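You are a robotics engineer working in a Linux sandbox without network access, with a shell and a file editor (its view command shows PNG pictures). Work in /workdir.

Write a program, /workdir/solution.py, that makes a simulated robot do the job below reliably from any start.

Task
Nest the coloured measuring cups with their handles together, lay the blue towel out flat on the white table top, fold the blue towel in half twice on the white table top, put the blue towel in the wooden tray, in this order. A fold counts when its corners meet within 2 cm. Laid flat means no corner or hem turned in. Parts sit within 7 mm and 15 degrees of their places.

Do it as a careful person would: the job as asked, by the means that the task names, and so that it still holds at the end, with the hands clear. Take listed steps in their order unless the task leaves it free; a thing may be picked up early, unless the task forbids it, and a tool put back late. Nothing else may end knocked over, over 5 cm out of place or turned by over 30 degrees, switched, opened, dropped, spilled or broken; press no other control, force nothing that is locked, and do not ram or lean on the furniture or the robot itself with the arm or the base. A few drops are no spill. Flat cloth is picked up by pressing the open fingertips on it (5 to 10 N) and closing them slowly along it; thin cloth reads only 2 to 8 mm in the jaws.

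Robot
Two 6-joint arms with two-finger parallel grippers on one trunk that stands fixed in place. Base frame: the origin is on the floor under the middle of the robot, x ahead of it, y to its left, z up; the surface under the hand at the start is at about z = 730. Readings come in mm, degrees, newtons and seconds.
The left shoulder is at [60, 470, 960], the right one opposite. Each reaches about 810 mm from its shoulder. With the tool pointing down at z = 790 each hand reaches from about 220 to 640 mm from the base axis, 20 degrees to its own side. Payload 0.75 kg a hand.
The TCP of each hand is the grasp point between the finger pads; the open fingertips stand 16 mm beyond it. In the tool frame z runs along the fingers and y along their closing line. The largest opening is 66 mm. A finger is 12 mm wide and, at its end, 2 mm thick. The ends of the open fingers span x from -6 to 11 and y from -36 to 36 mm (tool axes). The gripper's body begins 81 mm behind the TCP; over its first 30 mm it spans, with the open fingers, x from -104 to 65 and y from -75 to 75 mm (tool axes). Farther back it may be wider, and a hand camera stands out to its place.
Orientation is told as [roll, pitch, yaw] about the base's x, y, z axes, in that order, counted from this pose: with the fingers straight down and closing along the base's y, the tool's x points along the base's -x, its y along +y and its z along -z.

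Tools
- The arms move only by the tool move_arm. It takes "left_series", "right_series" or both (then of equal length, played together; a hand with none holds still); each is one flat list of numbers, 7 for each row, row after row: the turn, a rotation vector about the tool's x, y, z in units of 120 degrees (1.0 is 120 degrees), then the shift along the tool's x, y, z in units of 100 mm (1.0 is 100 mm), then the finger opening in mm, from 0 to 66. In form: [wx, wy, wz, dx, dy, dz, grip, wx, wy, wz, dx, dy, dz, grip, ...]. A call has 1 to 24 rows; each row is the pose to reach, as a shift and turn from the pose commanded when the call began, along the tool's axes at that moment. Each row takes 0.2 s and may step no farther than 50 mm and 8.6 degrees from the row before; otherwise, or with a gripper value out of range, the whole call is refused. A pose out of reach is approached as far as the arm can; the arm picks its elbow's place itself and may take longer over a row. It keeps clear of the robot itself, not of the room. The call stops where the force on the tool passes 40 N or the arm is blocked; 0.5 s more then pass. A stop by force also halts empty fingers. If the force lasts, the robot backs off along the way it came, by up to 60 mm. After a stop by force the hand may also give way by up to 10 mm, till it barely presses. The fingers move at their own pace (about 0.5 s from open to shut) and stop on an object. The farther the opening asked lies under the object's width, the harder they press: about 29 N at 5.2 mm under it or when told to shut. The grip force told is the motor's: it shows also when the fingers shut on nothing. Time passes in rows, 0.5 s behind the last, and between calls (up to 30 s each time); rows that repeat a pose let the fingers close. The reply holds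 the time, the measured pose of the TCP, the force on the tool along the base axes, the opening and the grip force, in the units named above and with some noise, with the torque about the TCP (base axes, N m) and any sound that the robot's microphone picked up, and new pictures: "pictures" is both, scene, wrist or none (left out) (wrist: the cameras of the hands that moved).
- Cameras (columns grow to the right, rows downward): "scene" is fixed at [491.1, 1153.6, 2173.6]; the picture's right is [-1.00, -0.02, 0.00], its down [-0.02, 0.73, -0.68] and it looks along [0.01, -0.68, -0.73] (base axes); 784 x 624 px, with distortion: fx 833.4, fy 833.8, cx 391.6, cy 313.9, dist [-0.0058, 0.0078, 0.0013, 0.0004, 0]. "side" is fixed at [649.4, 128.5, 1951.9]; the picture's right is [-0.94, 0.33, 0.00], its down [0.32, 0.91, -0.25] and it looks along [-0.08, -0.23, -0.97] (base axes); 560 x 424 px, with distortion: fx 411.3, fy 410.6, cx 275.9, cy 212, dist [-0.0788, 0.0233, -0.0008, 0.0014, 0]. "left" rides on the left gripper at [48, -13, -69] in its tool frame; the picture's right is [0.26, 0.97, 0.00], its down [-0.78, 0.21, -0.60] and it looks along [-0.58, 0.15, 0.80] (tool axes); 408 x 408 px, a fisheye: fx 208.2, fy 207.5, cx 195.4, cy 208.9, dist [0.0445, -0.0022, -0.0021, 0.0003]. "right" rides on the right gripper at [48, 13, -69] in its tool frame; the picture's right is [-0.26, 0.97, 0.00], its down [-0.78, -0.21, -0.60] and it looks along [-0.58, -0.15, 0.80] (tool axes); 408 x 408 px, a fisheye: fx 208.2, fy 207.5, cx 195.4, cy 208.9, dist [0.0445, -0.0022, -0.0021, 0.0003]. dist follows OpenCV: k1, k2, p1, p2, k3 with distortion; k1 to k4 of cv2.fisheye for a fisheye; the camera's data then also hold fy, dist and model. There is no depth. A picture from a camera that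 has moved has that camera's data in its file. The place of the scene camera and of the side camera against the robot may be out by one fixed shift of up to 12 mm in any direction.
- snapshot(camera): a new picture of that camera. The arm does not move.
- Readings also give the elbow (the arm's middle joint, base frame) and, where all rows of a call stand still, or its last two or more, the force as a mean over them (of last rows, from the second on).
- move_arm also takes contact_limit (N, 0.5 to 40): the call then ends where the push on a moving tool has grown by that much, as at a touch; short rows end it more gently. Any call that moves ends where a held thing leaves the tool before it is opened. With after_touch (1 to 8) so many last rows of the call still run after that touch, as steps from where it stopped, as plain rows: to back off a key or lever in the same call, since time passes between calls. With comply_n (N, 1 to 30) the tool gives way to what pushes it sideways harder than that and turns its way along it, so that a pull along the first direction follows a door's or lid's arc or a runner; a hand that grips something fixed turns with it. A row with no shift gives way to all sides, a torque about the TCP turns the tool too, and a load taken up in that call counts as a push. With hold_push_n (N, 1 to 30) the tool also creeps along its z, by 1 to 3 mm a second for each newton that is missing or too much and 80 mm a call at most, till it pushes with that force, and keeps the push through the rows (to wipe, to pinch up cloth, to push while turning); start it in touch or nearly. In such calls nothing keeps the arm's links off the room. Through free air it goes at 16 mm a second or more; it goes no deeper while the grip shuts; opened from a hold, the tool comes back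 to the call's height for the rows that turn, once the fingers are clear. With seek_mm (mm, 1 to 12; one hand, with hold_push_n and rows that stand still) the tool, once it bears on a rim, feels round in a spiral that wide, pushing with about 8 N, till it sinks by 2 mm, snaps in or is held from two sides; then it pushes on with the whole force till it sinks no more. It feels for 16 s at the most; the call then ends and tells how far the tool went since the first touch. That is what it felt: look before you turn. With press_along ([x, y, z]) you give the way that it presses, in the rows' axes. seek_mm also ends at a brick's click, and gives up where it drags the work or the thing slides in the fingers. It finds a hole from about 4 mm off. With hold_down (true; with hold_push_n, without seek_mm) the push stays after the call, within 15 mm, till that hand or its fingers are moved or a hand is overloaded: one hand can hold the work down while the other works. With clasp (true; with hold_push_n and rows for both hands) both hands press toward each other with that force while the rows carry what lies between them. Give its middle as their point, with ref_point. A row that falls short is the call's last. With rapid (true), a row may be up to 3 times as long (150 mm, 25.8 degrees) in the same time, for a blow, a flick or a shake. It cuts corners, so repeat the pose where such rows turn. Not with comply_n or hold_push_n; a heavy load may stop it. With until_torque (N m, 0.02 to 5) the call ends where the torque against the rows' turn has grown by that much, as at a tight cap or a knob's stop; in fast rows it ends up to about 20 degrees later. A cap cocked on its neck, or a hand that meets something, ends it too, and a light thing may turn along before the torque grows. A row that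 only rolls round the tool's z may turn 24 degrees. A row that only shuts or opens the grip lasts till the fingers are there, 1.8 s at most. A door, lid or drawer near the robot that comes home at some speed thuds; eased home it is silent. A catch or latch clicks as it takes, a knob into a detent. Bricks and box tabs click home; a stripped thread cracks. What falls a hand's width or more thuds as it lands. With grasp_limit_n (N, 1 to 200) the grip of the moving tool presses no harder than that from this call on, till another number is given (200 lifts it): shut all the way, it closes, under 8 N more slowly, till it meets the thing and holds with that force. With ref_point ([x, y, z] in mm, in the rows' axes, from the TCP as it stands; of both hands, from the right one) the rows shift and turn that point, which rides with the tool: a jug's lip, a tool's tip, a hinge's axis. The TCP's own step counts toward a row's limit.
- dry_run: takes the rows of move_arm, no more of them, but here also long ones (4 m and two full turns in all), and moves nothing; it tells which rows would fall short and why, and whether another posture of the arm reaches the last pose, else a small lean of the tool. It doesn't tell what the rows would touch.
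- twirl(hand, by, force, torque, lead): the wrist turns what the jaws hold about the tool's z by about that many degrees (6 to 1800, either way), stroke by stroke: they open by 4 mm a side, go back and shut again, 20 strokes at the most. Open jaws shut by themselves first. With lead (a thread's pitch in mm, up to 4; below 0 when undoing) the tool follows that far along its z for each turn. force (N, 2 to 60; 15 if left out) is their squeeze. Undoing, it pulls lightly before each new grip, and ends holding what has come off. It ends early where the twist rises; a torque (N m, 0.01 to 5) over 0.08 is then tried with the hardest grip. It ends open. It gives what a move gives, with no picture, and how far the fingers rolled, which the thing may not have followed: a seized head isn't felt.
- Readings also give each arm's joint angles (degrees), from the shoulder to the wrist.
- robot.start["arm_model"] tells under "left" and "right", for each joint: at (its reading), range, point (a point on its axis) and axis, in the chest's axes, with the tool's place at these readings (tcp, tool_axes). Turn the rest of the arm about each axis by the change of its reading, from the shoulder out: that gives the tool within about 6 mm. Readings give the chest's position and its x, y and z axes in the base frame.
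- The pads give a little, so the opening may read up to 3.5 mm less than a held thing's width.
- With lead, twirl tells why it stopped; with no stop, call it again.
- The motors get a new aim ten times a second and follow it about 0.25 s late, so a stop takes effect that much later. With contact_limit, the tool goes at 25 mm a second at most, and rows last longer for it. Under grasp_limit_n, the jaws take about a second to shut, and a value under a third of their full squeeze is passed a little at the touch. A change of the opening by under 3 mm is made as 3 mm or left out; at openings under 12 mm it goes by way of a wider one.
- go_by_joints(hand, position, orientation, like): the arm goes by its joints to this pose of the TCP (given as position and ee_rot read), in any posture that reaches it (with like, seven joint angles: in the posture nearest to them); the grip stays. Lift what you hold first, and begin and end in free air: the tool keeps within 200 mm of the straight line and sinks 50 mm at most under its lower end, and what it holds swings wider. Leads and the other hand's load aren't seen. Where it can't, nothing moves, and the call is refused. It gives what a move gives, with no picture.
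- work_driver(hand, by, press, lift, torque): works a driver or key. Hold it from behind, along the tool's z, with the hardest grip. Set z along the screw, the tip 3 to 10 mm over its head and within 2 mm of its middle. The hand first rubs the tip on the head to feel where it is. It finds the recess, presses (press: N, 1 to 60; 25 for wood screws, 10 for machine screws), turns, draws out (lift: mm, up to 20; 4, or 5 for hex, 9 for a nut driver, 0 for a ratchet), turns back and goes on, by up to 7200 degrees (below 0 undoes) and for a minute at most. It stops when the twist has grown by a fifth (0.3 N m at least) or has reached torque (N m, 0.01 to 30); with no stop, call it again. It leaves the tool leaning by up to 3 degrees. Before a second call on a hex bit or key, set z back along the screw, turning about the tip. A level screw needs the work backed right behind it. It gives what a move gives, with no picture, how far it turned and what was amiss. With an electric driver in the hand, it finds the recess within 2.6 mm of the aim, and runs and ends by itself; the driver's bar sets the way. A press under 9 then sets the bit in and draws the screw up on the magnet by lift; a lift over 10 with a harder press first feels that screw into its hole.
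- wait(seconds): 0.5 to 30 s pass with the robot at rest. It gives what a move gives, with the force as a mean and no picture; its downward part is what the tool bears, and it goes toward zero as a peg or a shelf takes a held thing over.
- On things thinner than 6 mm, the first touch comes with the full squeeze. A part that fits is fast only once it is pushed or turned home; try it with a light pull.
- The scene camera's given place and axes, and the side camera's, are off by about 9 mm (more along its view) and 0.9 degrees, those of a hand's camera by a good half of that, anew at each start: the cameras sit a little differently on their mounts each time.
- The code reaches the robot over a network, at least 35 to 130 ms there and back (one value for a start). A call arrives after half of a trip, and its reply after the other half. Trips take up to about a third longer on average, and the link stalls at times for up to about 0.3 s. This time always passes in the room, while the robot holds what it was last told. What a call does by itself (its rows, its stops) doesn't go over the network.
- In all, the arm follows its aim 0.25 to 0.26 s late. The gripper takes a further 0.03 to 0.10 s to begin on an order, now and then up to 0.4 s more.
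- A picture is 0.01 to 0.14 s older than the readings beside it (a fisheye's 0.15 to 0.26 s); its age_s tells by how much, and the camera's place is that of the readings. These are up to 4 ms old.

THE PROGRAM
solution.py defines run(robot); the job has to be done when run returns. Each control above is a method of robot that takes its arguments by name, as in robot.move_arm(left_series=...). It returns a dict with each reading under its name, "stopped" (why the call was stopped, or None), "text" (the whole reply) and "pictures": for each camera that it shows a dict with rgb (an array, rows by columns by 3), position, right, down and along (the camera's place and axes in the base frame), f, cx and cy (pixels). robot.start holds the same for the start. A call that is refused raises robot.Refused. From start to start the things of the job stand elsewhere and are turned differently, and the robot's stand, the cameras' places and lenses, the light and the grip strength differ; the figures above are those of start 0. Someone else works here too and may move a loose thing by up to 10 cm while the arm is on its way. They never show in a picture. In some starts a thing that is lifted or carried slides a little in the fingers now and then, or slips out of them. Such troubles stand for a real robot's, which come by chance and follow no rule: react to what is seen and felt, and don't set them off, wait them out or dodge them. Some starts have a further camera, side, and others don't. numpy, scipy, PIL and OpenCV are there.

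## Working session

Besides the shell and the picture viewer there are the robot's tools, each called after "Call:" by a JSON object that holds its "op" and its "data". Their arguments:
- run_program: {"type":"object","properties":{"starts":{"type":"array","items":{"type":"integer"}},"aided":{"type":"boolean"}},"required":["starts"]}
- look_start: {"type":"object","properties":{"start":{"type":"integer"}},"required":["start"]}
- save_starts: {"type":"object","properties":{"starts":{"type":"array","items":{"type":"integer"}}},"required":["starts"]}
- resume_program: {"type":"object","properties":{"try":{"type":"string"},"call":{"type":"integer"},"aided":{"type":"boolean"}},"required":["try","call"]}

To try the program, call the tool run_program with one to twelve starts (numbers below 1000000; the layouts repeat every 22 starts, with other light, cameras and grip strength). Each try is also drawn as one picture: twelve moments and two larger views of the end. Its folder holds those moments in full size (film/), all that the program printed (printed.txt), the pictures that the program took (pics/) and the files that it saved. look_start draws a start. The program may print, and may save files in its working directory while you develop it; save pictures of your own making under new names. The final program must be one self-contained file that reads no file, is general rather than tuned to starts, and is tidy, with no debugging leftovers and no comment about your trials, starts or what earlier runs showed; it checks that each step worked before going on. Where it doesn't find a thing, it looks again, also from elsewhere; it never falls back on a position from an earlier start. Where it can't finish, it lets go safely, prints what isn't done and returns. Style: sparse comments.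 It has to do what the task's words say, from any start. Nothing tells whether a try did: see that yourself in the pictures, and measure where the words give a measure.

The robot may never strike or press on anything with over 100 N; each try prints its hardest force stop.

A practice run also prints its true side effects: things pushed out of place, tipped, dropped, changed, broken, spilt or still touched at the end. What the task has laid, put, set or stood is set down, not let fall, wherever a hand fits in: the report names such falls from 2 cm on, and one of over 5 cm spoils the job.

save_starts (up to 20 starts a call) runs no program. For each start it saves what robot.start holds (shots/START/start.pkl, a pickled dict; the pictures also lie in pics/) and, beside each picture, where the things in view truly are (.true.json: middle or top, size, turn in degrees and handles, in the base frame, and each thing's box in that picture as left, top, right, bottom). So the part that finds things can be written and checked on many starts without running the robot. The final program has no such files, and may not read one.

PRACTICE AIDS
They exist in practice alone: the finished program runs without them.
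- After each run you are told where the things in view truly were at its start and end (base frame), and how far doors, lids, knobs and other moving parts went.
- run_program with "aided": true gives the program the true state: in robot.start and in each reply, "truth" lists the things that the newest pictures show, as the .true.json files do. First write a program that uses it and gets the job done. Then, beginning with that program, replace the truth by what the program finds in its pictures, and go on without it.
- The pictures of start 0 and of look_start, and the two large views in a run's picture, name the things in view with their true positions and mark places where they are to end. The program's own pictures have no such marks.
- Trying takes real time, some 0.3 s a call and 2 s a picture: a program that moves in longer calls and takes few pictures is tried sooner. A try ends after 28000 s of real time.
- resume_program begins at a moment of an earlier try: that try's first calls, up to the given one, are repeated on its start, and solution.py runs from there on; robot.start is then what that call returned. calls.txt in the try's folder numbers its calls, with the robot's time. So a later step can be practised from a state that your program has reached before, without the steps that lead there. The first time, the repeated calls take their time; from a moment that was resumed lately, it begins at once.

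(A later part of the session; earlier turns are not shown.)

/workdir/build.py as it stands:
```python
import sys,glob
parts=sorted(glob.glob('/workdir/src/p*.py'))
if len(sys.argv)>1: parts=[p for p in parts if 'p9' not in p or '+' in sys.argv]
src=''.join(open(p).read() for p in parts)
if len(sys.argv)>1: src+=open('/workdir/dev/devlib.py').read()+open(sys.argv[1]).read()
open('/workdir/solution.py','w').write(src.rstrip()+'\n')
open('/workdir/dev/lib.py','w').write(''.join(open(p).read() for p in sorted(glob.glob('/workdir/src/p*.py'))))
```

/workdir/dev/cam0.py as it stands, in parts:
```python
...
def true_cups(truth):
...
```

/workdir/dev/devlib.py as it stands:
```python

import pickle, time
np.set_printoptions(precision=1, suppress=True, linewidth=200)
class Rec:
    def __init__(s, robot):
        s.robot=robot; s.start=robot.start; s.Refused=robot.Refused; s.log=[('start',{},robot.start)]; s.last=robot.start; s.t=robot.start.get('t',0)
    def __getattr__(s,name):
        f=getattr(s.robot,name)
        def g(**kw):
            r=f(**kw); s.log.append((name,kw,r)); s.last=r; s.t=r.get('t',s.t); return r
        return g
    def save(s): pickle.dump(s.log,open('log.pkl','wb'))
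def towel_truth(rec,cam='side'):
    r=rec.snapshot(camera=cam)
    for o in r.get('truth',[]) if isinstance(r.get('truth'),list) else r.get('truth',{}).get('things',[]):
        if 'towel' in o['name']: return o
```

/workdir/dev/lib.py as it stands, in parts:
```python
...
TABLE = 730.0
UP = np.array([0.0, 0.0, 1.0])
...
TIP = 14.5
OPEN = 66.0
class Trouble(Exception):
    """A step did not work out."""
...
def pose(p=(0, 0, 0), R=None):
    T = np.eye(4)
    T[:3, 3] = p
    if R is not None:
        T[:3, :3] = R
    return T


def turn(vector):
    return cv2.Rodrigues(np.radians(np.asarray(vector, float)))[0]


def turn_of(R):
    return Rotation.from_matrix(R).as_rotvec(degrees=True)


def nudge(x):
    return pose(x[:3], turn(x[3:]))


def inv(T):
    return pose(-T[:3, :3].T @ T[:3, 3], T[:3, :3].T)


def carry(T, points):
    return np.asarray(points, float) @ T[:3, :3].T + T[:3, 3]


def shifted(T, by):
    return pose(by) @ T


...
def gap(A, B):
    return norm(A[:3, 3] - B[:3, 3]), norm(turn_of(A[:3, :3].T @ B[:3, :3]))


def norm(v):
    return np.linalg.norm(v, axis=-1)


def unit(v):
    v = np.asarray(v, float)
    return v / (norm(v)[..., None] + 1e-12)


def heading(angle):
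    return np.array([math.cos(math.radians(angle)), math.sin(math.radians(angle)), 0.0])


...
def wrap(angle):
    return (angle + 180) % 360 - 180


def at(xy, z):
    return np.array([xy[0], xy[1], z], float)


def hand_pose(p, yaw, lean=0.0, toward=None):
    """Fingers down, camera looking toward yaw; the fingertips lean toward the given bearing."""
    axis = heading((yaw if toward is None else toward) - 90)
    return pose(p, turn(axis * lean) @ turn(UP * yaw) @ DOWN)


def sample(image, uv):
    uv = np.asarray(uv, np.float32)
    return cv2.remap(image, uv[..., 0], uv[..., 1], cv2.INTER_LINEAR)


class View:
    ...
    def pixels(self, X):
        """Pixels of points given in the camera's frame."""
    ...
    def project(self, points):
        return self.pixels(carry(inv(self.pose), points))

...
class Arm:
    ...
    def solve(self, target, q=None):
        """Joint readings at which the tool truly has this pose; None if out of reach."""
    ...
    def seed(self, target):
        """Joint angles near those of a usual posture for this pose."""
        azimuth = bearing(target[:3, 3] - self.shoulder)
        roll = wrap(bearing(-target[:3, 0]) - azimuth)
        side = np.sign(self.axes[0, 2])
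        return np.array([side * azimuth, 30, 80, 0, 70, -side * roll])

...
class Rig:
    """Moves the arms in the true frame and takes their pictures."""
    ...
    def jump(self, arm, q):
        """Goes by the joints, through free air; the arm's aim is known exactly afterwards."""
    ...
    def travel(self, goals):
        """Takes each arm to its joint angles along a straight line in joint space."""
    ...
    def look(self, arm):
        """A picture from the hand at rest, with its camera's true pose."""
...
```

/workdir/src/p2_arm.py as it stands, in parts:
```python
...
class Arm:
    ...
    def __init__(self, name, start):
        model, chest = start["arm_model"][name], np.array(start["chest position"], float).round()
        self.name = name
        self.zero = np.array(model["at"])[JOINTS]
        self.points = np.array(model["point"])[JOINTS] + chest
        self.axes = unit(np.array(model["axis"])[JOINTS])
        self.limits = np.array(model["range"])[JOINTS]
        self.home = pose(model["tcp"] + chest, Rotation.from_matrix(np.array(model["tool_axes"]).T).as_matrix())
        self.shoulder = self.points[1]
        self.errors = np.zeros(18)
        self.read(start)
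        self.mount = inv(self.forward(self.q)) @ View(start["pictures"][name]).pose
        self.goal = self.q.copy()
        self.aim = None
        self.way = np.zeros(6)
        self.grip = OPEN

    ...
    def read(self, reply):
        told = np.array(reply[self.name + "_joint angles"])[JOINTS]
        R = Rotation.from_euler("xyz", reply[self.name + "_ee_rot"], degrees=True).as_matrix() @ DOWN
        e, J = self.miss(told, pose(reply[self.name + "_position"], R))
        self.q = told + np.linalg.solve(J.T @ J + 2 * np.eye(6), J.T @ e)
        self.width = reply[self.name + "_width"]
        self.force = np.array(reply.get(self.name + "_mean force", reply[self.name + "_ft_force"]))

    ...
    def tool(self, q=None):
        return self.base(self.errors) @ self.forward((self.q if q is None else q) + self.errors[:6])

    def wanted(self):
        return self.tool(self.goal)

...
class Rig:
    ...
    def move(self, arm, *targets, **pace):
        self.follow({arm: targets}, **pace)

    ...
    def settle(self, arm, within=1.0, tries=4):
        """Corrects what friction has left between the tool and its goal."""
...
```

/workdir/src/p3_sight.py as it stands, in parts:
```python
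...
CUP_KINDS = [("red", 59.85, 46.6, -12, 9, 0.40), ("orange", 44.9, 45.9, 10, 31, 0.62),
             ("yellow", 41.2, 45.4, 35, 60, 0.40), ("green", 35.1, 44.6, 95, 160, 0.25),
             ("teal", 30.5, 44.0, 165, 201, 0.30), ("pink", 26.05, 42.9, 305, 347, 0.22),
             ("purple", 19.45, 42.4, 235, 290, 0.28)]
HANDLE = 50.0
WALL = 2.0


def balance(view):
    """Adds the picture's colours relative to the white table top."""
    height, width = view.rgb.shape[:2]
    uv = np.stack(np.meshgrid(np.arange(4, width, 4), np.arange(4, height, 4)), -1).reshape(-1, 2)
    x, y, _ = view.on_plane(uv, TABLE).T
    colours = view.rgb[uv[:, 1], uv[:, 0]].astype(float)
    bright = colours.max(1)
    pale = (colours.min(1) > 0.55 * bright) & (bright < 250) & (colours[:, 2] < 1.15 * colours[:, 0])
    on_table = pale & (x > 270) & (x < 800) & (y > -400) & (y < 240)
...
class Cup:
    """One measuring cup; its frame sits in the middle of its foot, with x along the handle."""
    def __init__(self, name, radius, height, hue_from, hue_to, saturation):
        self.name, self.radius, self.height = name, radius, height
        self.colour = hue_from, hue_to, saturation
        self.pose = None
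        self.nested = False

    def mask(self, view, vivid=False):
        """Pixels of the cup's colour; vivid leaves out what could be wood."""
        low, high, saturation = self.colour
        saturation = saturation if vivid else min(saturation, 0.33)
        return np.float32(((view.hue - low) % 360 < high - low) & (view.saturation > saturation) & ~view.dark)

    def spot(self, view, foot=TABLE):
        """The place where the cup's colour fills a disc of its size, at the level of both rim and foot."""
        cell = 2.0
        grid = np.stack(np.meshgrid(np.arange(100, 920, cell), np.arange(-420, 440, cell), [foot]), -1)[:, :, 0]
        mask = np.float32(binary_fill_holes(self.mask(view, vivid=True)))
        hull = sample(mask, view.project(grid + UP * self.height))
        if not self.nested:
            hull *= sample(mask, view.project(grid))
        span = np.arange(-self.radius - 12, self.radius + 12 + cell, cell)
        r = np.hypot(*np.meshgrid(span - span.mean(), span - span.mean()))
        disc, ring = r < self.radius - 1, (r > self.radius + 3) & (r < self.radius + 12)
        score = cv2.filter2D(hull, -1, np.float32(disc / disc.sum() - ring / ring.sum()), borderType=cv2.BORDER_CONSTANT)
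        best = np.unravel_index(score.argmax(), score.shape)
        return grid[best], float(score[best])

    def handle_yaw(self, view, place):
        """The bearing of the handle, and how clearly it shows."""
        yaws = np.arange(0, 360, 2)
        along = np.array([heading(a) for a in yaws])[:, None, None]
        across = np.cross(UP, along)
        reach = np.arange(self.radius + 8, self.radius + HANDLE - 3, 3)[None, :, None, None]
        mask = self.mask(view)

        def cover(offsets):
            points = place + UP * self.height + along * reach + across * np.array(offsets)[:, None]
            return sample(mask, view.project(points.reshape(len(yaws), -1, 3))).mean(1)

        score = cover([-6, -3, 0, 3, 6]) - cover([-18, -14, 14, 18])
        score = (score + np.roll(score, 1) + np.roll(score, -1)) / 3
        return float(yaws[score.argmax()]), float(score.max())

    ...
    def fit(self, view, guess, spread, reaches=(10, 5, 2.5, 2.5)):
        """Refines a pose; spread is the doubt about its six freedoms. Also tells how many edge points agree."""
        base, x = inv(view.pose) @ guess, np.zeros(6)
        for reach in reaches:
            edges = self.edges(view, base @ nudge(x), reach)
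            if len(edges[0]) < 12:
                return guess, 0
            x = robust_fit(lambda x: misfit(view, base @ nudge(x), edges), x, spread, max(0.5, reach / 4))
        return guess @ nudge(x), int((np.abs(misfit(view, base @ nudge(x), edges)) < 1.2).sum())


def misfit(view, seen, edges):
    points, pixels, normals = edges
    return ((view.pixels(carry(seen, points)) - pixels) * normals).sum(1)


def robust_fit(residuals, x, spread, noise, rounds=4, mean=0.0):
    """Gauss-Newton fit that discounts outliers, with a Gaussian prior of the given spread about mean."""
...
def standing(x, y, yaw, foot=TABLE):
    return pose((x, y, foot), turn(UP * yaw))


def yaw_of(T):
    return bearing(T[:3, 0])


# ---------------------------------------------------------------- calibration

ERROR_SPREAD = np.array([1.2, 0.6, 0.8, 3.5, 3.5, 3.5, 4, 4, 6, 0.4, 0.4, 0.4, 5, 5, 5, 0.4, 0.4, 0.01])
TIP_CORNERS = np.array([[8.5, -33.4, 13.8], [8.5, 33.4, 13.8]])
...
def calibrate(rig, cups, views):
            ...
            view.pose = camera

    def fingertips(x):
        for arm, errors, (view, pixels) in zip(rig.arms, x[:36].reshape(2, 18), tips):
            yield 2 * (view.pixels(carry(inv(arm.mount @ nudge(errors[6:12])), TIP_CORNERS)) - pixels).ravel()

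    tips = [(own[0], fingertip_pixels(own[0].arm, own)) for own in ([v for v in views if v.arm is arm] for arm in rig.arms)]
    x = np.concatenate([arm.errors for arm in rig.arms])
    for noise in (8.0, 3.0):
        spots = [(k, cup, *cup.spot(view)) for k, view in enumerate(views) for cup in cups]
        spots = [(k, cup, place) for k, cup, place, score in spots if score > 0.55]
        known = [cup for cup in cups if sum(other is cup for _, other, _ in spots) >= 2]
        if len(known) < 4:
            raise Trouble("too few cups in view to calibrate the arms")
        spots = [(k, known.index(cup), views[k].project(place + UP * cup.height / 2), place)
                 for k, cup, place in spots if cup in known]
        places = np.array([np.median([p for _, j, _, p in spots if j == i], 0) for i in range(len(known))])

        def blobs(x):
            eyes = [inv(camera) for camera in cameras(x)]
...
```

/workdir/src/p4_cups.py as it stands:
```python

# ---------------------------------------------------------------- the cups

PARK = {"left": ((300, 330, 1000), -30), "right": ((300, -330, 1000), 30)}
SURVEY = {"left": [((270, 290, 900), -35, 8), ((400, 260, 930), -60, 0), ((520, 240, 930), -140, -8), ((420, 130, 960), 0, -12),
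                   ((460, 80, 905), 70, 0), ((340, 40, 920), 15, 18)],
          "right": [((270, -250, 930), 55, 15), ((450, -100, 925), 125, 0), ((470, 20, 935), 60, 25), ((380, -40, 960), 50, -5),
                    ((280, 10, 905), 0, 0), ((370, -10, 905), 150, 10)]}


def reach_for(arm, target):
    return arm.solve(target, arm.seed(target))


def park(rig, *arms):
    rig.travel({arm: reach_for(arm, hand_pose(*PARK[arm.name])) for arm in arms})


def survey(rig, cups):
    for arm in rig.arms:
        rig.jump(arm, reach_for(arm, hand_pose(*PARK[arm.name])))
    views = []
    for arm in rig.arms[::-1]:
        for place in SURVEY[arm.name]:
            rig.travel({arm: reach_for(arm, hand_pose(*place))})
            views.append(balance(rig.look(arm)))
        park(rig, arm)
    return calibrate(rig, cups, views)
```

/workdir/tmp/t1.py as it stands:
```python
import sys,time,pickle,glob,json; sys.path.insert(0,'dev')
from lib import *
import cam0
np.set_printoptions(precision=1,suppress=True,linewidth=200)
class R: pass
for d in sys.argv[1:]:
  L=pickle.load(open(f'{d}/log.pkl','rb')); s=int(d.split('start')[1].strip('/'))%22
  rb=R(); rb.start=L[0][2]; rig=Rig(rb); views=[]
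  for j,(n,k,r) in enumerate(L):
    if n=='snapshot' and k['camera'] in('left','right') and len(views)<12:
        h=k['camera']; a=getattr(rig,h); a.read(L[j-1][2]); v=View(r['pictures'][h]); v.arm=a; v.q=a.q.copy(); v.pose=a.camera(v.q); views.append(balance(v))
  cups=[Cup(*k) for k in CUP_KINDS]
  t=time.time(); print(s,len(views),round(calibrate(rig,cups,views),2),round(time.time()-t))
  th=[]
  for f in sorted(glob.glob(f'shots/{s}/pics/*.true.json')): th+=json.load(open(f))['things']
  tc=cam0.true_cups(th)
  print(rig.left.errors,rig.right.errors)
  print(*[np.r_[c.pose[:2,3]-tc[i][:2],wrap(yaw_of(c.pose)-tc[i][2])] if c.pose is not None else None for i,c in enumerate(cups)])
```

View /workdir/tmp/m.png

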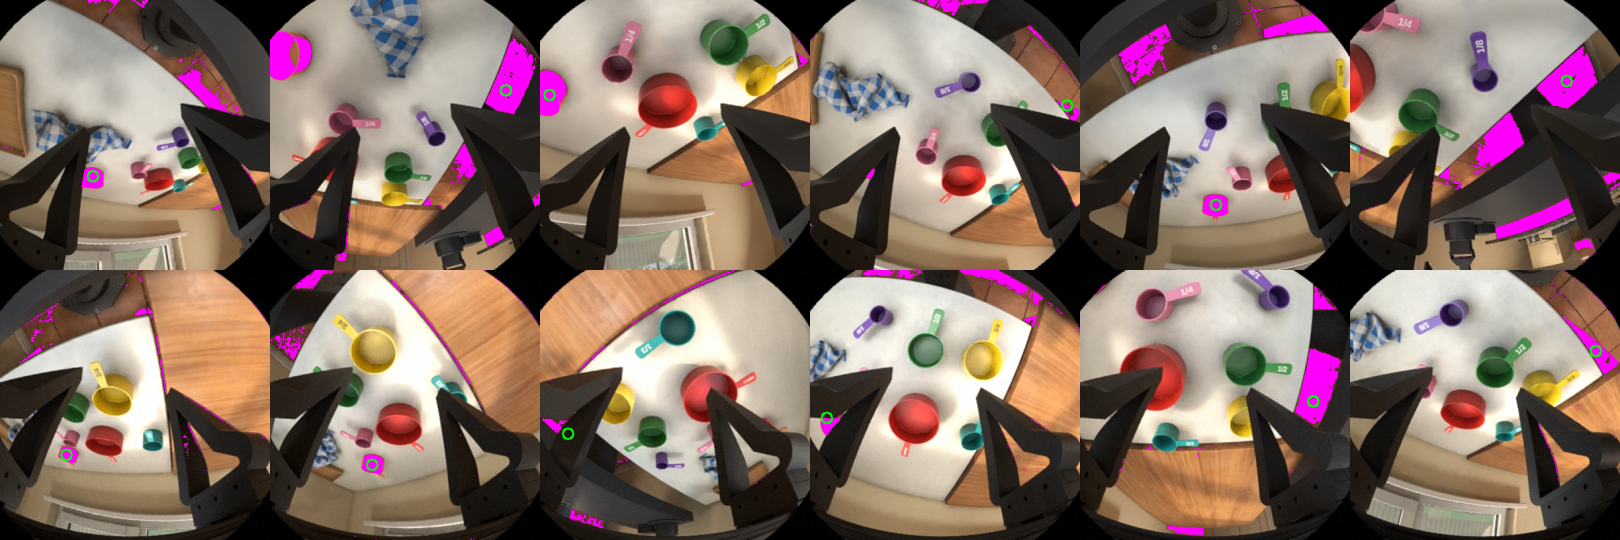

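```bash
cd /workdir && python3 - <<'E'
s=open('src/p3_sight.py').read()
a=s.index('    def mask(self, view'); b=s.index('    def handle_yaw')
s=s[:a]+'''    def mask(self, view, vivid=False):
        """Pixels of the cup's colour; vivid leaves out what could be wood or floor tiles."""
        low, high, saturation = self.colour
        mask = ((view.hue - low) % 360 < high - low) & (view.saturation > min(saturation, 0.33)) & ~view.dark
        if vivid and saturation > 0.5:
            mask &= (view.saturation > saturation) & (view.value > 0.5)
        return np.float32(mask)

    def scores(self, view):
        """For each place on GRID, how well the cup's colour fills a disc of its size at rim and foot level."""
        mask = np.float32(binary_fill_holes(self.mask(view, vivid=True)))
        hull = sample(mask, view.project(GRID + UP * (self.foot - TABLE + self.height)))
        if not self.nested:
            hull *= sample(mask, view.project(GRID))
        span = CELL * np.arange(-(self.radius + 12) // CELL, (self.radius + 12) // CELL + 2)
        r = np.hypot(*np.meshgrid(span, span))
        disc, ring = r < self.radius - 1, (r > self.radius + 3) & (r < self.radius + 12)
        return cv2.filter2D(hull, -1, np.float32(disc / disc.sum() - ring / ring.sum()), borderType=cv2.BORDER_CONSTANT)

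'''+s[b:]
s=s.replace('''        self.nested = False
''','''        self.nested = False
        self.foot = TABLE
''')
s=s.replace('''WALL = 2.0
''','''WALL = 2.0
CELL = 2.0
GRID = np.stack(np.meshgrid(np.arange(100, 920, CELL), np.arange(-420, 440, CELL), [TABLE]), -1)[:, :, 0]


def peak(scores, near=None, within=None):
    if near is not None:
        scores = np.where(norm((GRID - near)[..., :2]) < within, scores, -1)
    best = np.unravel_index(scores.argmax(), scores.shape)
    return GRID[best], float(scores[best])
''')
s=s.replace('''    for noise in (8.0, 3.0):
        spots = [(k, cup, *cup.spot(view)) for k, view in enumerate(views) for cup in cups]
        spots = [(k, cup, place) for k, cup, place, score in spots if score > 0.55]
''','''    for noise, scatter in ((8.0, 70), (3.0, 25)):
        spots = []
        for cup in cups:
            maps = [cup.scores(view) for view in views]
            votes = sum(cv2.dilate((m - 0.4).clip(0), np.ones((scatter // 2,) * 2)) for m in maps)
            middle = peak(cv2.blur(votes, (9, 9)))[0]
            peaks = [peak(m, middle, 1.3 * scatter) for m in maps]
            spots += [(k, cup, place) for k, (place, score) in enumerate(peaks) if score > 0.55]
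''')
open('src/p3_sight.py','w').write(s)
E
python3 build.py dev/e1.py; python3 -c "
import numpy as np
for r in (59.85,44.9,19.45): print((2*np.arange(-(r + 12) // 2, (r + 12) // 2 + 2))[[0,-1]])"; python3 tmp/t1.py runs/007*
```

```text
[-72.  72.]
[-58.  58.]
[-32.  32.]
0 12 0.26 10
[ 0.7 -0.1  0.  -2.9  1.8 -2.9 -3.1  5.4  2.9  0.2  0.4  0.5  0.4 -2.6 -0.9 -0.2  0.5 -0. ] [ 1.  -0.2  1.4 -3.3 -0.1  2.7 -5.6 -8.4 -6.5 -0.2  0.2  0.1 -0.4  2.7  8.9 -0.5 -0.4  0. ]
[-1.6  0.4  0.4] [-0.  -4.2  0.3] [-7.2  2.3  0. ] [-6.3  0.3  0.5] [-2.8  2.9 -0. ] [-3.1 -1.6  0.5] [-6.  -2.6  0.2]
17 12 0.24 10
[ -0.2   0.    0.6   3.1  -2.8   1.3   3.2   6.  -10.8  -0.4   0.3   0.   -0.5   2.2   2.1  -0.4   0.4   0. ] [-0.7 -0.2  0.4 -0.7  3.3  5.5 -2.2 -1.8  3.8  0.4  0.  -0.1  0.5 -2.2  6.3  0.2  0.4 -0. ]
[ 1.5 -8.4 -1. ] [ -0.9 -13.8  -1. ] [ 0.1 -3.3 -0.6] [-1.4 -5.6 -1. ] [ 3.9 -5.9 -0.7] [-2.  -9.9 -1. ] [-4.6 -7.  -0.8]
3 12 0.24 10
[-0.1 -0.3  0.1  1.5 -2.2 -1.3 -0.6 -1.5 -1.6 -0.2  0.5  0.3 -1.2  2.9 -1.2 -0.6  0.6  0. ] [-1.3 -0.2  1.9  2.6 -0.6  0.2  0.3  0.1 -4.4 -0.4  0.7  0.5  1.2 -2.9 14.3 -0.1  0.  -0. ]
[ 5.  -3.  -0.7] [ 4.4 -6.  -0.8] [ 4.1 -0.  -0.6] [ 1.8 -1.6 -0.4] [ 8.7 -3.   0.1] [ 1.  -4.6 -0.4] [-1.7 -5.2 -0.8]
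5 12 0.24 11
[-1.4 -0.3  0.5  4.9 -1.  -1.5 -1.3  1.4 -4.5  0.4 -0.  -0.   0.8  2.6 -0.8 -0.4  0.1  0. ] [-0.6 -0.2  1.2  1.4 -1.   2.3 -3.5 -3.8  0.   0.4  0.2  0.  -0.8 -2.6  8.4 -0.3  0.1 -0. ]
[ 3.9 -3.6 -0.9] [ 3.3 -6.4 -0.1] [ 0.3 -0.5 -0.1] [ 1.  -2.9 -0. ] [ 5.1 -1.9 -0.2] [ 0.3 -5.1 -0.2] [-1.5 -5.3  0.3]
```

```bash
cd /workdir && python3 - <<'E'
s=open('src/p3_sight.py').read()
a=s.index('ERROR_SPREAD =')
s=s[:a]+'''ERROR_SPREAD = np.array([1.2, 0.5, 0.6, 3.5, 3.5, 3.5, 0.6, 0.6, 0.6, 0.4, 0.4, 0.4, 5, 5, 4, 0.4, 0.4, 0.01])
TIP_CORNERS = np.array([[8.5, -33.4, 13.8], [8.5, 33.4, 13.8]])


def seat_camera(arm, views):
    """Places the hand's camera by the open fingertips, which stay put while the background changes."""
    grey = np.percentile([view.image.max(2) for view in views], 80, axis=0).astype(np.float32)
    offsets = np.stack(np.meshgrid(np.arange(-36, 36, 0.25), np.arange(-36, 36, 0.25)), -1)

    def expected(x):
        return views[0].pixels(carry(inv(arm.mount), TIP_CORNERS) - x)

    corners = []
    for uv, other in zip(expected(0), expected(0)[::-1]):
        patch = sample(grey, uv + offsets)
        finger = np.uint8(patch < np.mean(np.percentile(patch, [4, 60])))
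        _, labels, stats, _ = cv2.connectedComponentsWithStats(finger)
        points = offsets[labels == 1 + stats[1:, cv2.CC_STAT_AREA].argmax()]
        outward = points @ unit([0.35 * np.sign(other[0] - uv[0]), -1])
        corners.append(uv + points[outward > outward.max() - 0.3].mean(0))
    x = robust_fit(lambda x: (expected(x) - corners).ravel(), np.zeros(3), [99] * 3, 5)
    if np.abs(expected(x) - corners).max() < 3 and norm(x) < 25:
        arm.mount = arm.mount @ pose(x)


def calibrate(rig, cups, views):
    """Finds the cups, and with them the errors of both arms. Returns the typical misfit in pixels."""
    own = [rig.arms.index(view.arm) for view in views]
    n = 2 * len(ERROR_SPREAD)

    def cameras(x):
        return [view.arm.camera(view.q, x[:n].reshape(2, -1)[k]) for view, k in zip(views, own)]

    def adopt(x):
        for arm, errors in zip(rig.arms, x[:n].reshape(2, -1)):
            arm.errors = errors.copy()
        for view, camera in zip(views, cameras(x)):
            view.pose = camera

    # First from the cups' colour blobs.
    x = np.concatenate([arm.errors for arm in rig.arms])
    adopt(x)
    for noise, scatter in ((8.0, 70), (3.0, 25)):
        known, places, spots = [], [], []
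        for cup in cups:
            maps = [cup.scores(view) for view in views]
            votes = sum(cv2.dilate((m - 0.4).clip(0), np.ones((scatter // 2,) * 2)) for m in maps)
            middle = peak(cv2.blur(votes, (9, 9)))[0]
            peaks = [peak(m, middle, 1.3 * scatter) for m in maps]
            found = [(k, place + UP * cup.height / 2) for k, (place, score) in enumerate(peaks) if score > 0.55]
            if len(found) >= 2:
                spots += [(k, len(known), views[k].project(place)) for k, place in found]
                places.append(np.median([place for _, place in found], 0))
                known.append(cup)
        if len(known) < 4:
            raise Trouble("too few cups in view to calibrate the arms")

        def blobs(x):
            eyes = [inv(camera) for camera in cameras(x)]
            middles = np.c_[x[n:].reshape(-1, 2), np.array(places)[:, 2]]
            return np.concatenate([views[k].pixels(carry(eyes[k], middles[i])) - uv for k, i, uv in spots])

        x = np.r_[x[:n], np.array(places)[:, :2].ravel()]
        spread = np.r_[ERROR_SPREAD, ERROR_SPREAD, np.full(2 * len(known), 1e5)]
        x = robust_fit(blobs, robust_fit(blobs, x, spread, 2 * noise), spread, noise / 2)
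        adopt(x)

    # Then from their outlines, allowing for each camera's blur and a little play in each view.
    places = x[n:].reshape(-1, 2)
    yaws = [max((cup.handle_yaw(view, at(xy, TABLE)) for view in views), key=lambda found: found[1])[0]
            for cup, xy in zip(known, places)]
    m = n + 3 * len(known)
    x = np.r_[x[:n], np.c_[places, yaws].ravel(), np.zeros(2 + 6 * len(views))]
    play = np.tile([0.5, 0.5, 0.5, 0.12, 0.12, 0.12], len(views))
    spread = np.r_[ERROR_SPREAD, ERROR_SPREAD, np.full(m - n, 1e5), 1, 1, play]

    def sights(x):
        poses = [standing(*place) for place in x[n:m].reshape(-1, 3)]
        eyes = [inv(camera @ nudge(play)) for camera, play in zip(cameras(x), x[m + 2:].reshape(-1, 6))]
        return [(view, cup, eye @ T, x[m + k]) for view, eye, k in zip(views, eyes, own) for cup, T in zip(known, poses)]

    for reach in (7, 3.5, 2.5):
        edges = [cup.edges(view, seen, reach) for view, cup, seen, _ in sights(x)]

        def outlines(x):
            return np.concatenate([misfit(view, seen, found) + blur for (view, _, seen, blur), found in zip(sights(x), edges)])

        x = robust_fit(outlines, x, spread / 2, reach / 3, rounds=2)
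    adopt(x)
    for arm, blur in zip(rig.arms, x[m:]):
        arm.blur = blur
    for cup, place in zip(known, x[n:m].reshape(-1, 3)):
        cup.pose = standing(*place)
    return float(np.median(np.abs(outlines(x))))

'''
s=s.replace("x = robust_fit(lambda x: misfit(view, base @ nudge(x), edges), x,","x = robust_fit(lambda x: misfit(view, base @ nudge(x), edges) + view.arm.blur, x,")
open('src/p3_sight.py','w').write(s)
s=open('src/p2_arm.py').read()
s=s.replace("        self.read(start)\n","        self.blur = 0.0\n        self.read(start)\n")
open('src/p2_arm.py','w').write(s)
s=open('src/p4_cups.py').read()
s=s.replace("        park(rig, arm)\n","        park(rig, arm)\n        seat_camera(arm, views[-len(SURVEY[arm.name]):])\n")
open('src/p4_cups.py','w').write(s)
s=open('tmp/t1.py').read()
s=s.replace("  cups=[","  for a in rig.arms: seat_camera(a,[v for v in views if v.arm is a])\n  cups=[").replace("print(rig.left.errors,rig.right.errors)","print(rig.left.errors,rig.right.errors,rig.left.blur,rig.right.blur)")
open('tmp/t1.py','w').write(s)
E
python3 build.py dev/e1.py; python3 tmp/t1.py runs/007*
```

```text
0 12 0.22 10
[ 0.7 -0.  -0.2 -2.8  1.9 -3.  -0.3 -0.2 -0.1  0.3  0.3  0.4  0.4 -2.9  0.5 -0.1  0.3 -0. ] [ 1.   0.2  0.4 -3.4  0.5  2.7  0.1 -0.3 -0.2 -0.1  0.1  0.  -0.4  2.9  2.1 -0.3 -0.3  0. ] -0.2287168365375077 -0.5020707892827682
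[-3.4  1.1  0.4] [-3.1 -0.2  0.7] [-5.5  1.4  0.2] [-5.1  1.   0.5] [-3.9  1.7 -0.1] [-3.7  0.4  0.5] [-4.5  0.   0.1]
17 12 0.2 10
[-0.2 -0.   0.3  3.3 -2.4  1.5 -0.2 -0.3 -0.4 -0.2  0.1  0.2 -0.7  0.9  1.6 -0.3  0.1  0. ] [-0.9  0.  -0.3 -0.6  4.   5.4  0.4  0.1  0.2  0.4  0.  -0.1  0.7 -0.9  1.5  0.1  0.3 -0. ] -0.37939770680048585 -0.33711786922211245
[ 0.9 -9.7 -1.2] [ -3.  -12.3  -0.9] [ 1.8 -5.8 -0.6] [-0.  -6.5 -1. ] [ 3.3 -9.2 -0.6] [-2.4 -9.6 -1.2] [-3.  -6.2 -0.8]
3 12 0.21 10
[-0.2 -0.1 -0.2  1.7 -2.  -1.2 -0.2 -0.3 -0.1 -0.1  0.3  0.3 -1.2  1.9 -0.6 -0.4  0.4  0. ] [-1.3 -0.   0.3  2.5  0.9  0.1 -0.3 -0.4 -0.3 -0.3  0.5  0.5  1.2 -1.9  1.1  0.  -0.1 -0. ] -0.2839414099346088 -0.5043182648892546
[ 4.4 -3.1 -0.8] [ 2.9 -4.3 -0.7] [ 4.9 -1.4 -0.4] [ 2.8 -1.5 -0.2] [ 6.6 -4.8  0. ] [ 2.1 -2.8 -0.3] [ 0.9 -1.8 -0.7]
5 12 0.2 9
[-1.4 -0.2  0.2  4.9 -0.8 -1.4 -0.  -0.  -0.1  0.4 -0.1 -0.   0.8  2.2  0.3 -0.3  0.   0. ] [-0.7 -0.   0.   1.4  0.   2.3  0.3 -0.1 -0.1  0.4  0.2 -0.  -0.8 -2.2  1.9 -0.2  0.  -0. ] -0.22313710106795842 -0.4232954043441797
[ 2.6 -3.9 -0.8] [ 1.5 -4.5  0.1] [ 1.6 -2.3 -0. ] [ 1.2 -3.4  0.1] [ 3.2 -3.4 -0.1] [ 0.4 -3.8 -0.1] [ 0.2 -4.   0.5]
```

```bash
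cd /workdir && python3 - <<'E'
s=open('src/p3_sight.py').read()
s=s.replace('''def misfit(view, seen, edges):''','''    def footprint(self, T=None):
        """Points that cover the cup as seen from above, with the radius around each."""
        along = np.r_[0, self.radius + np.array([12, 26, 40])]
        return carry(self.pose if T is None else T, np.c_[along, 0 * along, 0 * along]), np.array([self.radius, 11, 12, 12])

    def locate(self, view, anywhere=False):
        """Updates the cup's pose from a picture; tells whether it was there to be seen."""
        scores = self.scores(view)
        place, score = peak(scores) if anywhere else peak(scores, self.pose[:3, 3], 130)
        if score < 0.45:
            return False
        place = at(place, self.foot)
        yaw, clear = self.handle_yaw(view, place)
        if clear < 0.45:
            if self.pose is None or norm((place - self.pose[:3, 3])[:2]) > 8:
                return False
            yaw = yaw_of(self.pose)
        T, agree = self.fit(view, standing(*place[:2], yaw, self.foot), [20, 20, 1, 0.15, 0.15, 5])
        if agree >= (20 if self.nested else 35):
            self.pose = T
        return self.pose is T


def misfit(view, seen, edges):''').replace('''.sum())


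    def footprint''','''.sum())

    def footprint''')
s=s.replace('''# ---------------------------------------------------------------- calibration
''','''def blue_of(view):
    return (view.hue > 200) & (view.hue < 235) & (view.saturation > 0.25) & ~view.dark


def bare_table(views):
    """The cells of GRID that most views show as bare white top."""
    bare = seen = 0
    for view in views:
        uv = view.project(GRID)
        cloth = cv2.dilate(sample(np.uint8(blue_of(view)), uv), np.ones((13, 13)))
        bare = bare + sample(np.float32((view.saturation < 0.2) & ~view.dark), uv) * (cloth == 0)
        seen = seen + sample(np.float32(~view.dark), uv)
    return cv2.medianBlur(np.uint8(bare > 0.45 * seen + 0.3), 5)


def on_grid(image, points):
    cells = (np.asarray(points).reshape(1, -1, 3)[..., :2] - GRID[0, 0, :2]) / CELL
    return np.concatenate([sample(image, part)[0] for part in np.array_split(cells, 1 + cells.shape[1] // 30000, 1)])


# ---------------------------------------------------------------- calibration
''')
open('src/p3_sight.py','w').write(s)
E
cat > src/p4_cups.py <<'E'

# ---------------------------------------------------------------- nesting the cups

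PARK = {"left": ((300, 330, 1000), -30), "right": ((300, -330, 1000), 30)}
SURVEY = {"left": [((270, 290, 900), -35, 8), ((400, 260, 930), -60, 0), ((520, 240, 930), -140, -8),
                   ((420, 130, 960), 0, -12), ((460, 80, 905), 70, 0), ((340, 40, 920), 15, 18)],
          "right": [((270, -250, 930), 55, 15), ((450, -100, 925), 125, 0), ((470, 20, 935), 60, 25),
                    ((380, -40, 960), 50, -5), ((280, 10, 905), 0, 0), ((370, -10, 905), 150, 10)]}
BITE = 10.0
PAD = 2.5
AJAR = 22.0
FLOOR = 2.0


def reach_for(arm, target):
    return arm.solve(target, arm.seed(target))


def go(rig, arm, target):
    q = arm.solve(target)
    if q is None or np.abs(q - arm.goal).max() > 60:
        q = reach_for(arm, target)
    if q is None:
        raise Trouble(f"the {arm.name} hand cannot reach {target[:3, 3].round()}")
    rig.travel({arm: q})


def park(rig, *arms):
    rig.travel({arm: reach_for(arm, hand_pose(*PARK[arm.name])) for arm in arms})


def strain(arm, T):
    """Distance from the shoulder to the wrist."""
    return norm(T[..., :3, 3] - 200 * T[..., :3, 2] - arm.shoulder)


class Pinch:
    """A way to hold a cup by its wall: where on the rim, with the cup on which side, and how much the hand leans."""

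    def __init__(self, cup, azimuth, side, lean):
        self.side, self.lean = side, lean
        wall = heading(azimuth) * (cup.radius - WALL / 2) + UP * (cup.height - BITE)
        self.hand = hand_pose(wall, azimuth + 90 * side, lean) @ pose((-PAD, 0, -TIP))
        self.outer_finger = heading(azimuth) * (cup.radius + 10)
        self.forward, self.inward = heading(azimuth + 90 * side), -heading(azimuth)
        self.peek = self.forward * max(0, 25 - 1.5 * abs(lean))
        self.aside = self.peek + self.inward * (cup.radius + 40)

    def over(self, T):
        return T @ shifted(self.hand, self.peek + UP * 85)

    def beside(self, T):
        return T @ shifted(self.hand, self.aside + UP * 75)

    def stations(self, source, target):
        return [self.over(source), source @ self.hand, self.beside(target), target @ self.hand]


class Nesting:
    def __init__(self, rig):
        self.rig = rig
        self.cups = [Cup(*kind) for kind in CUP_KINDS]
        self.bare = None

    def survey(self):
        rig, views = self.rig, []
        for arm in rig.arms:
            rig.jump(arm, reach_for(arm, hand_pose(*PARK[arm.name])))
        for arm in rig.arms[::-1]:
            for place in SURVEY[arm.name]:
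                go(rig, arm, hand_pose(*place))
                views.append(balance(rig.look(arm)))
            park(rig, arm)
            seat_camera(arm, views[-len(SURVEY[arm.name]):])
        calibrate(rig, self.cups, views)
        self.bare = bare_table(views)
        for cup in self.cups:
            if cup.pose is not None:
                self.stamp(self.bare, cup, 1, 14)

    @staticmethod
    def stamp(image, cup, value, margin=0):
        for point, radius in zip(*cup.footprint()):
            cell = ((point - GRID[0, 0])[:2] / CELL).round().astype(int)
            cv2.circle(image, tuple(cell.tolist()), round((radius + margin) / CELL), value, -1)

    def clearance(self, without):
        """For each cell of GRID, the distance to the nearest thing or edge of the table."""
        free = self.bare.copy()
        for cup in self.cups:
            if cup not in without and cup.pose is not None:
                self.stamp(free, cup, 0)
        return cv2.distanceTransform(free, cv2.DIST_L2, 5) * CELL

    def elbow_room(self, cup, points):
        """Distance of the points from the other cups."""
        others = [other.footprint() for other in self.cups if other is not cup and other.pose is not None]
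        centres, radii = map(np.concatenate, zip(*others))
        return (norm((np.asarray(points)[..., None, :] - centres)[..., :2]) - radii).min(-1)

    def plan(self, arm, cup, source, target, on_table=False):
        """The easiest pinch with which the arm can take the cup from source to target, and its cost."""
        if not hasattr(cup, "pinches"):
            cup.pinches = [Pinch(cup, azimuth, side, lean) for azimuth in range(60, 301, 15) for side in (-1, 1)
                           for lean in (0, 12, -12, 22, 30, 37, 43)]
            cup.stations = np.array([pinch.stations(np.eye(4), np.eye(4)) for pinch in cup.pinches])
        strains = strain(arm, np.concatenate([source @ cup.stations[:, :2], target @ cup.stations[:, 2:]], 1)).max(1)
        fingers = np.array([pinch.outer_finger for pinch in cup.pinches])
        room = self.elbow_room(cup, carry(source, fingers))
        if on_table:
            room = np.minimum(room, self.elbow_room(cup, carry(target, fingers)))
        leans = np.array([abs(pinch.lean) for pinch in cup.pinches])
        costs = leans + 0.3 * (strains - 540).clip(0) + 2 * (28 - room).clip(0) + 0.002 * strains
        usable = [k for k in costs.argsort() if strains[k] < 589 and room[k] > 10]
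        for k in usable[:25]:
            qs = [reach_for(arm, T) for T in cup.pinches[k].stations(source, target)]
            if all(q is not None and arm.room(q) > 2 and q[4] > 12 for q in qs):
                return costs[k], cup.pinches[k]
        return math.inf, None

    def seat(self, cup):
        """Where the cup belongs in the next larger one."""
        outer = self.cups[self.cups.index(cup) - 1]
        twist = wrap(yaw_of(self.cups[0].pose) - yaw_of(outer.pose))
        return outer.pose @ pose(UP * FLOOR, turn(UP * twist))

    def way_station(self, cup, goal):
        """A free place from which the left hand can take the cup on to goal, and the arm that brings it there."""
        left = self.rig.left
        clear = self.clearance([cup])
        spots = GRID[::8, ::8][clear[::8, ::8] > cup.radius + 10]
        reaches = np.array([norm((spots - arm.shoulder)[:, :2]) for arm in self.rig.arms])
        order = (reaches[0].clip(540) + 0.5 * reaches[1].clip(600)).argsort()
        best = (math.inf, None, None)
        for spot in spots[[k for k in order if reaches[0, k] < 705][:25]]:
            for yaw in yaw_of(goal) + np.array([0, 45, -45, 90, -90, 135, -135, 180]):
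                T = standing(*spot[:2], yaw)
                points, radii = cup.footprint(T)
                if (self.elbow_room(cup, points) - radii).min() < 10 or on_grid(clear, points).min() < 8:
                    continue
                for arm in self.rig.arms:
                    cost = self.plan(arm, cup, cup.pose, T, True)[0]
                    if cost < best[0]:
                        best = min(best, (cost + self.plan(left, cup, T, goal)[0], arm, T), key=lambda b: b[0])
            if best[1]:
                break
        return best[1:]

E
python3 build.py; cat > tmp/t4.py <<'E'
import sys,time,pickle,glob,json; sys.path.insert(0,'dev')
from lib import *
import cam0
np.set_printoptions(precision=0,suppress=True,linewidth=200)
class R: pass
for s in range(22):
  rb=R(); rb.start=pickle.load(open(f'shots/{s}/start.pkl','rb')); rig=Rig(rb); N=Nesting(rig)
  th=[]
  for f in sorted(glob.glob(f'shots/{s}/pics/*.true.json')): th+=json.load(open(f))['things']
  tc=cam0.true_cups(th); tb=[o for o in th if 'table' in o['name']][0]; tw=[o for o in th if 'towel' in o['name']][0]
  for i,c in enumerate(N.cups): c.pose=standing(*tc[i])
  N.bare=np.uint8((GRID[...,0]>tb['top'][0]-340)&(GRID[...,1]<tb['top'][1]+490))
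  P=((np.array(tw['corners'])[:,:2]-GRID[0,0,:2])/CELL).astype(np.int32); cv2.fillPoly(N.bare,[P],0); cv2.polylines(N.bare,[P],True,0,20)
  out=[]; t=time.time()
  for c in N.cups[1:]:
    goal=N.seat(c); pl=[N.plan(a,c,c.pose,goal) for a in rig.arms]; k=int(np.argmin([p[0] for p in pl]))
    if pl[k][1]: out.append('%s %s%d'%(c.name[:2],'LR'[k],pl[k][1].lean))
    else:
        a,T=N.way_station(c,goal)
        if a is None: out.append(c.name[:2]+' NONE')
        else: out.append('%s %s%d>%s>L%d'%(c.name[:2],a.name[0].upper(),N.plan(a,c,c.pose,T,True)[1].lean,np.r_[T[:2,3],wrap(yaw_of(T))],N.plan(rig.left,c,T,goal)[1].lean))
    c.pose=goal
  print(s,'redL %d'%norm((N.cups[0].pose[:3,3]-rig.left.shoulder)[:2]),' | '.join(out),round(time.time()-t))
E
python3 tmp/t4.py
```

```text
0 redL 659 or R37>[468. 108.  51.]>L30 | ye L30 | gr L30 | te L0>[356.  28.  96.]>L30 | pi L22 | pu R0>[292.  60.   6.]>L30 0
1 redL 562 or L43 | ye L0 | gr L0 | te L0 | pi L0 | pu L0 0
2 redL 517 or L30 | ye L0 | gr L0 | te L22 | pi L0 | pu L0 0
3 redL 611 or L37 | ye L-12 | gr L-12 | te L37>[308.  12.   1.]>L22 | pi L-12 | pu L-12 0
4 redL 597 or L22 | ye L-12 | gr L-12 | te L-12 | pi L12 | pu L-12 0
5 redL 628 or R30>[324.  44.   4.]>L22 | ye L22 | gr L22 | te L30 | pi R0>[292.  28.   4.]>L22 | pu L22 0
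6 redL 519 or R37>[260.  28.  47.]>L0 | ye L0 | gr L0 | te L0 | pi L0 | pu L0 0
7 redL 581 or R-12>[260. -36. -86.]>L0 | ye L0 | gr L0 | te L30 | pi L0 | pu L0 0
8 redL 551 or R22>[340.  60. -11.]>L0 | ye L0 | gr L0 | te L0 | pi L0 | pu L0 0
9 redL 554 or L22 | ye L0 | gr L0 | te L0 | pi L0 | pu L0 0
10 redL 564 or R43 | ye L0 | gr L0 | te L0 | pi R0>[324.  44.  40.]>L0 | pu L0 0
11 redL 603 or R37>[260.  60.   0.]>L-12 | ye L-12 | gr L-12 | te L30 | pi L-12 | pu L-12 0
12 redL 601 or R-12>[260.  -4.  37.]>L12 | ye L12 | gr L12 | te L-12>[260.  -4.  37.]>L12 | pi L30 | pu L-12 0
13 redL 645 or R37>[356.  60.  -2.]>L30 | ye L22 | gr L0>[340.  12.  -2.]>L30 | te L22 | pi L22 | pu L30 0
14 redL 636 or R37>[372.  44. -94.]>L30 | ye L22 | gr L22 | te L22 | pi L30>[244.  76. -94.]>L22 | pu L22 0
15 redL 633 or L22 | ye L22 | gr L22 | te L22 | pi L22 | pu L30 0
16 redL 612 or R0>[ 244.   28. -140.]>L22 | ye L22 | gr L22 | te L22 | pi L12 | pu L-12 0
17 redL 615 or R30>[ 324. -100.  -47.]>L-12 | ye L-12 | gr L-12 | te L0>[340.  60. -47.]>L22 | pi R30>[292.  60. -92.]>L22 | pu L22 0
18 redL 623 or R30>[324. 140.  11.]>L22 | ye L-12 | gr L-12 | te L-12 | pi L-12 | pu L22 0
19 redL 564 or R43 | ye L0 | gr L0 | te L-12>[292.  76.  -5.]>L0 | pi L-12 | pu L0 0
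20 redL 671 or R-12>[324.  12.   2.]>L30 | ye L30 | gr L30 | te L30 | pi L30 | pu L30 0
21 redL 534 or L43 | ye L0 | gr L0 | te L30 | pi L0 | pu L0 0
```

```bash
cd /workdir && cat >> src/p4_cups.py <<'E'
    def see(self, arm):
        return balance(self.rig.look(arm))

    def pick(self, arm, cup, pinch):
        """Takes the cup by its wall and lifts it. Returns its pose in the hand."""
        rig = self.rig
        arm.grip = AJAR
        grasp = cup.pose @ pinch.hand
        rig.move(arm, shifted(grasp, UP * 22))
        rig.settle(arm, 2)
        rig.move(arm, grasp, step=8)
        rig.settle(arm, 1.5)
        rig.fingers([arm], 0, 3)
        held = inv(arm.tool()) @ cup.pose
        rig.move(arm, shifted(grasp, UP * 15), shifted(grasp, UP * 85), step=20)
        return held

    def in_hand(self, arm, cup, view, held):
        T, agree = cup.fit(view, arm.tool() @ held, [4, 4, 4, 3, 3, 6], (20, 10, 5, 2.5, 2.5))
        print('  held', agree, (inv(held) @ inv(arm.tool()) @ T)[:3, 3], turn_of((inv(held) @ inv(arm.tool()) @ T)[:3, :3]), arm.width)
        if agree < 25:
            raise Trouble(f"the {cup.name} cup is not in the hand")
        return inv(arm.tool()) @ T

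    def put(self, arm, cup, pinch, held, target=None):
        """Sets the held cup down at target, or into the next larger cup."""
        rig, nest = self.rig, target is None
        outer = self.cups[self.cups.index(cup) - 1]
        go(rig, arm, pinch.beside(self.seat(cup) if nest else target))
        view = self.see(arm)
        held = self.in_hand(arm, cup, view, held)
        if nest:
            before = outer.pose
            ok = self.cups[0].locate(view), outer.locate(view)
            print('  outer', ok, outer.pose[:3, 3] - before[:3, 3], yaw_of(outer.pose))
            target = self.seat(cup)
        hand = target @ inv(held)
        if nest:
            rig.move(arm, shifted(hand, UP * 70), shifted(hand, UP * (outer.height + 3)), step=20)
            rig.settle(arm, 0.7, 6)
            print('  hover', arm.tool()[:3, 3] - arm.wanted()[:3, 3]); self.see(arm)
            rig.move(arm, shifted(hand, UP * (outer.height - 12)), step=3)
            print('  in', arm.tool()[:3, 3] - arm.wanted()[:3, 3], arm.force)
            rig.move(arm, shifted(hand, UP * (BITE + 1)), step=8)
            print('  down', arm.tool()[:3, 3] - arm.wanted()[:3, 3], arm.force)
        else:
            rig.move(arm, shifted(hand, UP * 70), shifted(hand, UP * 12), step=20)
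            rig.settle(arm, 2)
            rig.move(arm, shifted(hand, UP * 1), step=4)
        rig.fingers([arm], 14)
        cup.pose, cup.nested, cup.foot = target, nest, outer.foot + FLOOR if nest else TABLE
        rig.move(arm, shifted(arm.wanted(), UP * 25), step=10)
        arm.grip = OPEN
        rig.move(arm, pinch.over(target))
        ok = cup.locate(self.see(arm))
        print('  placed', ok, cup.pose[:3, 3] - target[:3, 3], wrap(yaw_of(cup.pose) - yaw_of(target)))

    def transfer(self, arm, cup, target=None):
        goal = self.seat(cup) if target is None else target
        pinch = self.plan(arm, cup, cup.pose, goal, target is not None)[1]
        others = [other for other in self.rig.arms if other is not arm]
        if gap(others[0].wanted(), hand_pose(*PARK[others[0].name]))[0] > 5:
            park(self.rig, *others)
        arm.grip = OPEN
        go(self.rig, arm, pinch.over(cup.pose))
        before = cup.pose
        ok = cup.locate(self.see(arm))
        print(cup.name, arm.name, pinch.lean, ok, cup.pose[:3, 3] - before[:3, 3])
        self.put(arm, cup, pinch, self.pick(arm, cup, pinch), target)

    def nest(self):
        for cup in self.cups[1:]:
            goal = self.seat(cup)
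            costs = [self.plan(arm, cup, cup.pose, goal)[0] for arm in self.rig.arms]
            if min(costs) == math.inf:
                arm, station = self.way_station(cup, goal)
                self.transfer(arm, cup, station)
                costs = [0, 1]
            self.transfer(self.rig.arms[np.argmin(costs)], cup)

E
cat >> dev/devlib.py <<'E'
def things(r):
    t=r.get('truth',[]); return t['things'] if isinstance(t,dict) else t
def true_cups(truth):
    out={}
    D=[120,90,82,70,61,52,39]
    for o in truth:
        if 'measure' in o['name']:
            i=int(np.argmin([abs(o['size'][1]-d) for d in D])); a=math.radians(o['yaw'])
            out[i]=np.array([o['centre'][0]-25*math.cos(a),o['centre'][1]-25*math.sin(a),o['yaw'],*o['foot_top_z'],o['tilt']])
    return out
def keep(obj,name='state.pkl'):
    rig=obj.rig; rb=rig.robot; rig.robot=None
    d=dict(arms=[a.__dict__ for a in rig.arms],cups=[{k:v for k,v in c.__dict__.items() if k not in('pinches','stations')} for c in obj.cups],bare=obj.bare)
    pickle.dump(d,open(name,'wb')); rig.robot=rb
E
cat > dev/e2.py <<'E'

def run(robot):
    rec=Rec(robot)
    try:
        rig=Rig(rec); N=Nesting(rig); N.survey(); keep(N,'survey.pkl'); print('calls',len(rec.log)-1)
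        N.nest(); park(rig,*rig.arms); keep(N)
        for i,c in sorted(true_cups(things(rec.snapshot(camera='side'))).items()): print(i,c)
    finally: rec.save()
E
python3 build.py dev/e2.py
```

```text
(no output)
```

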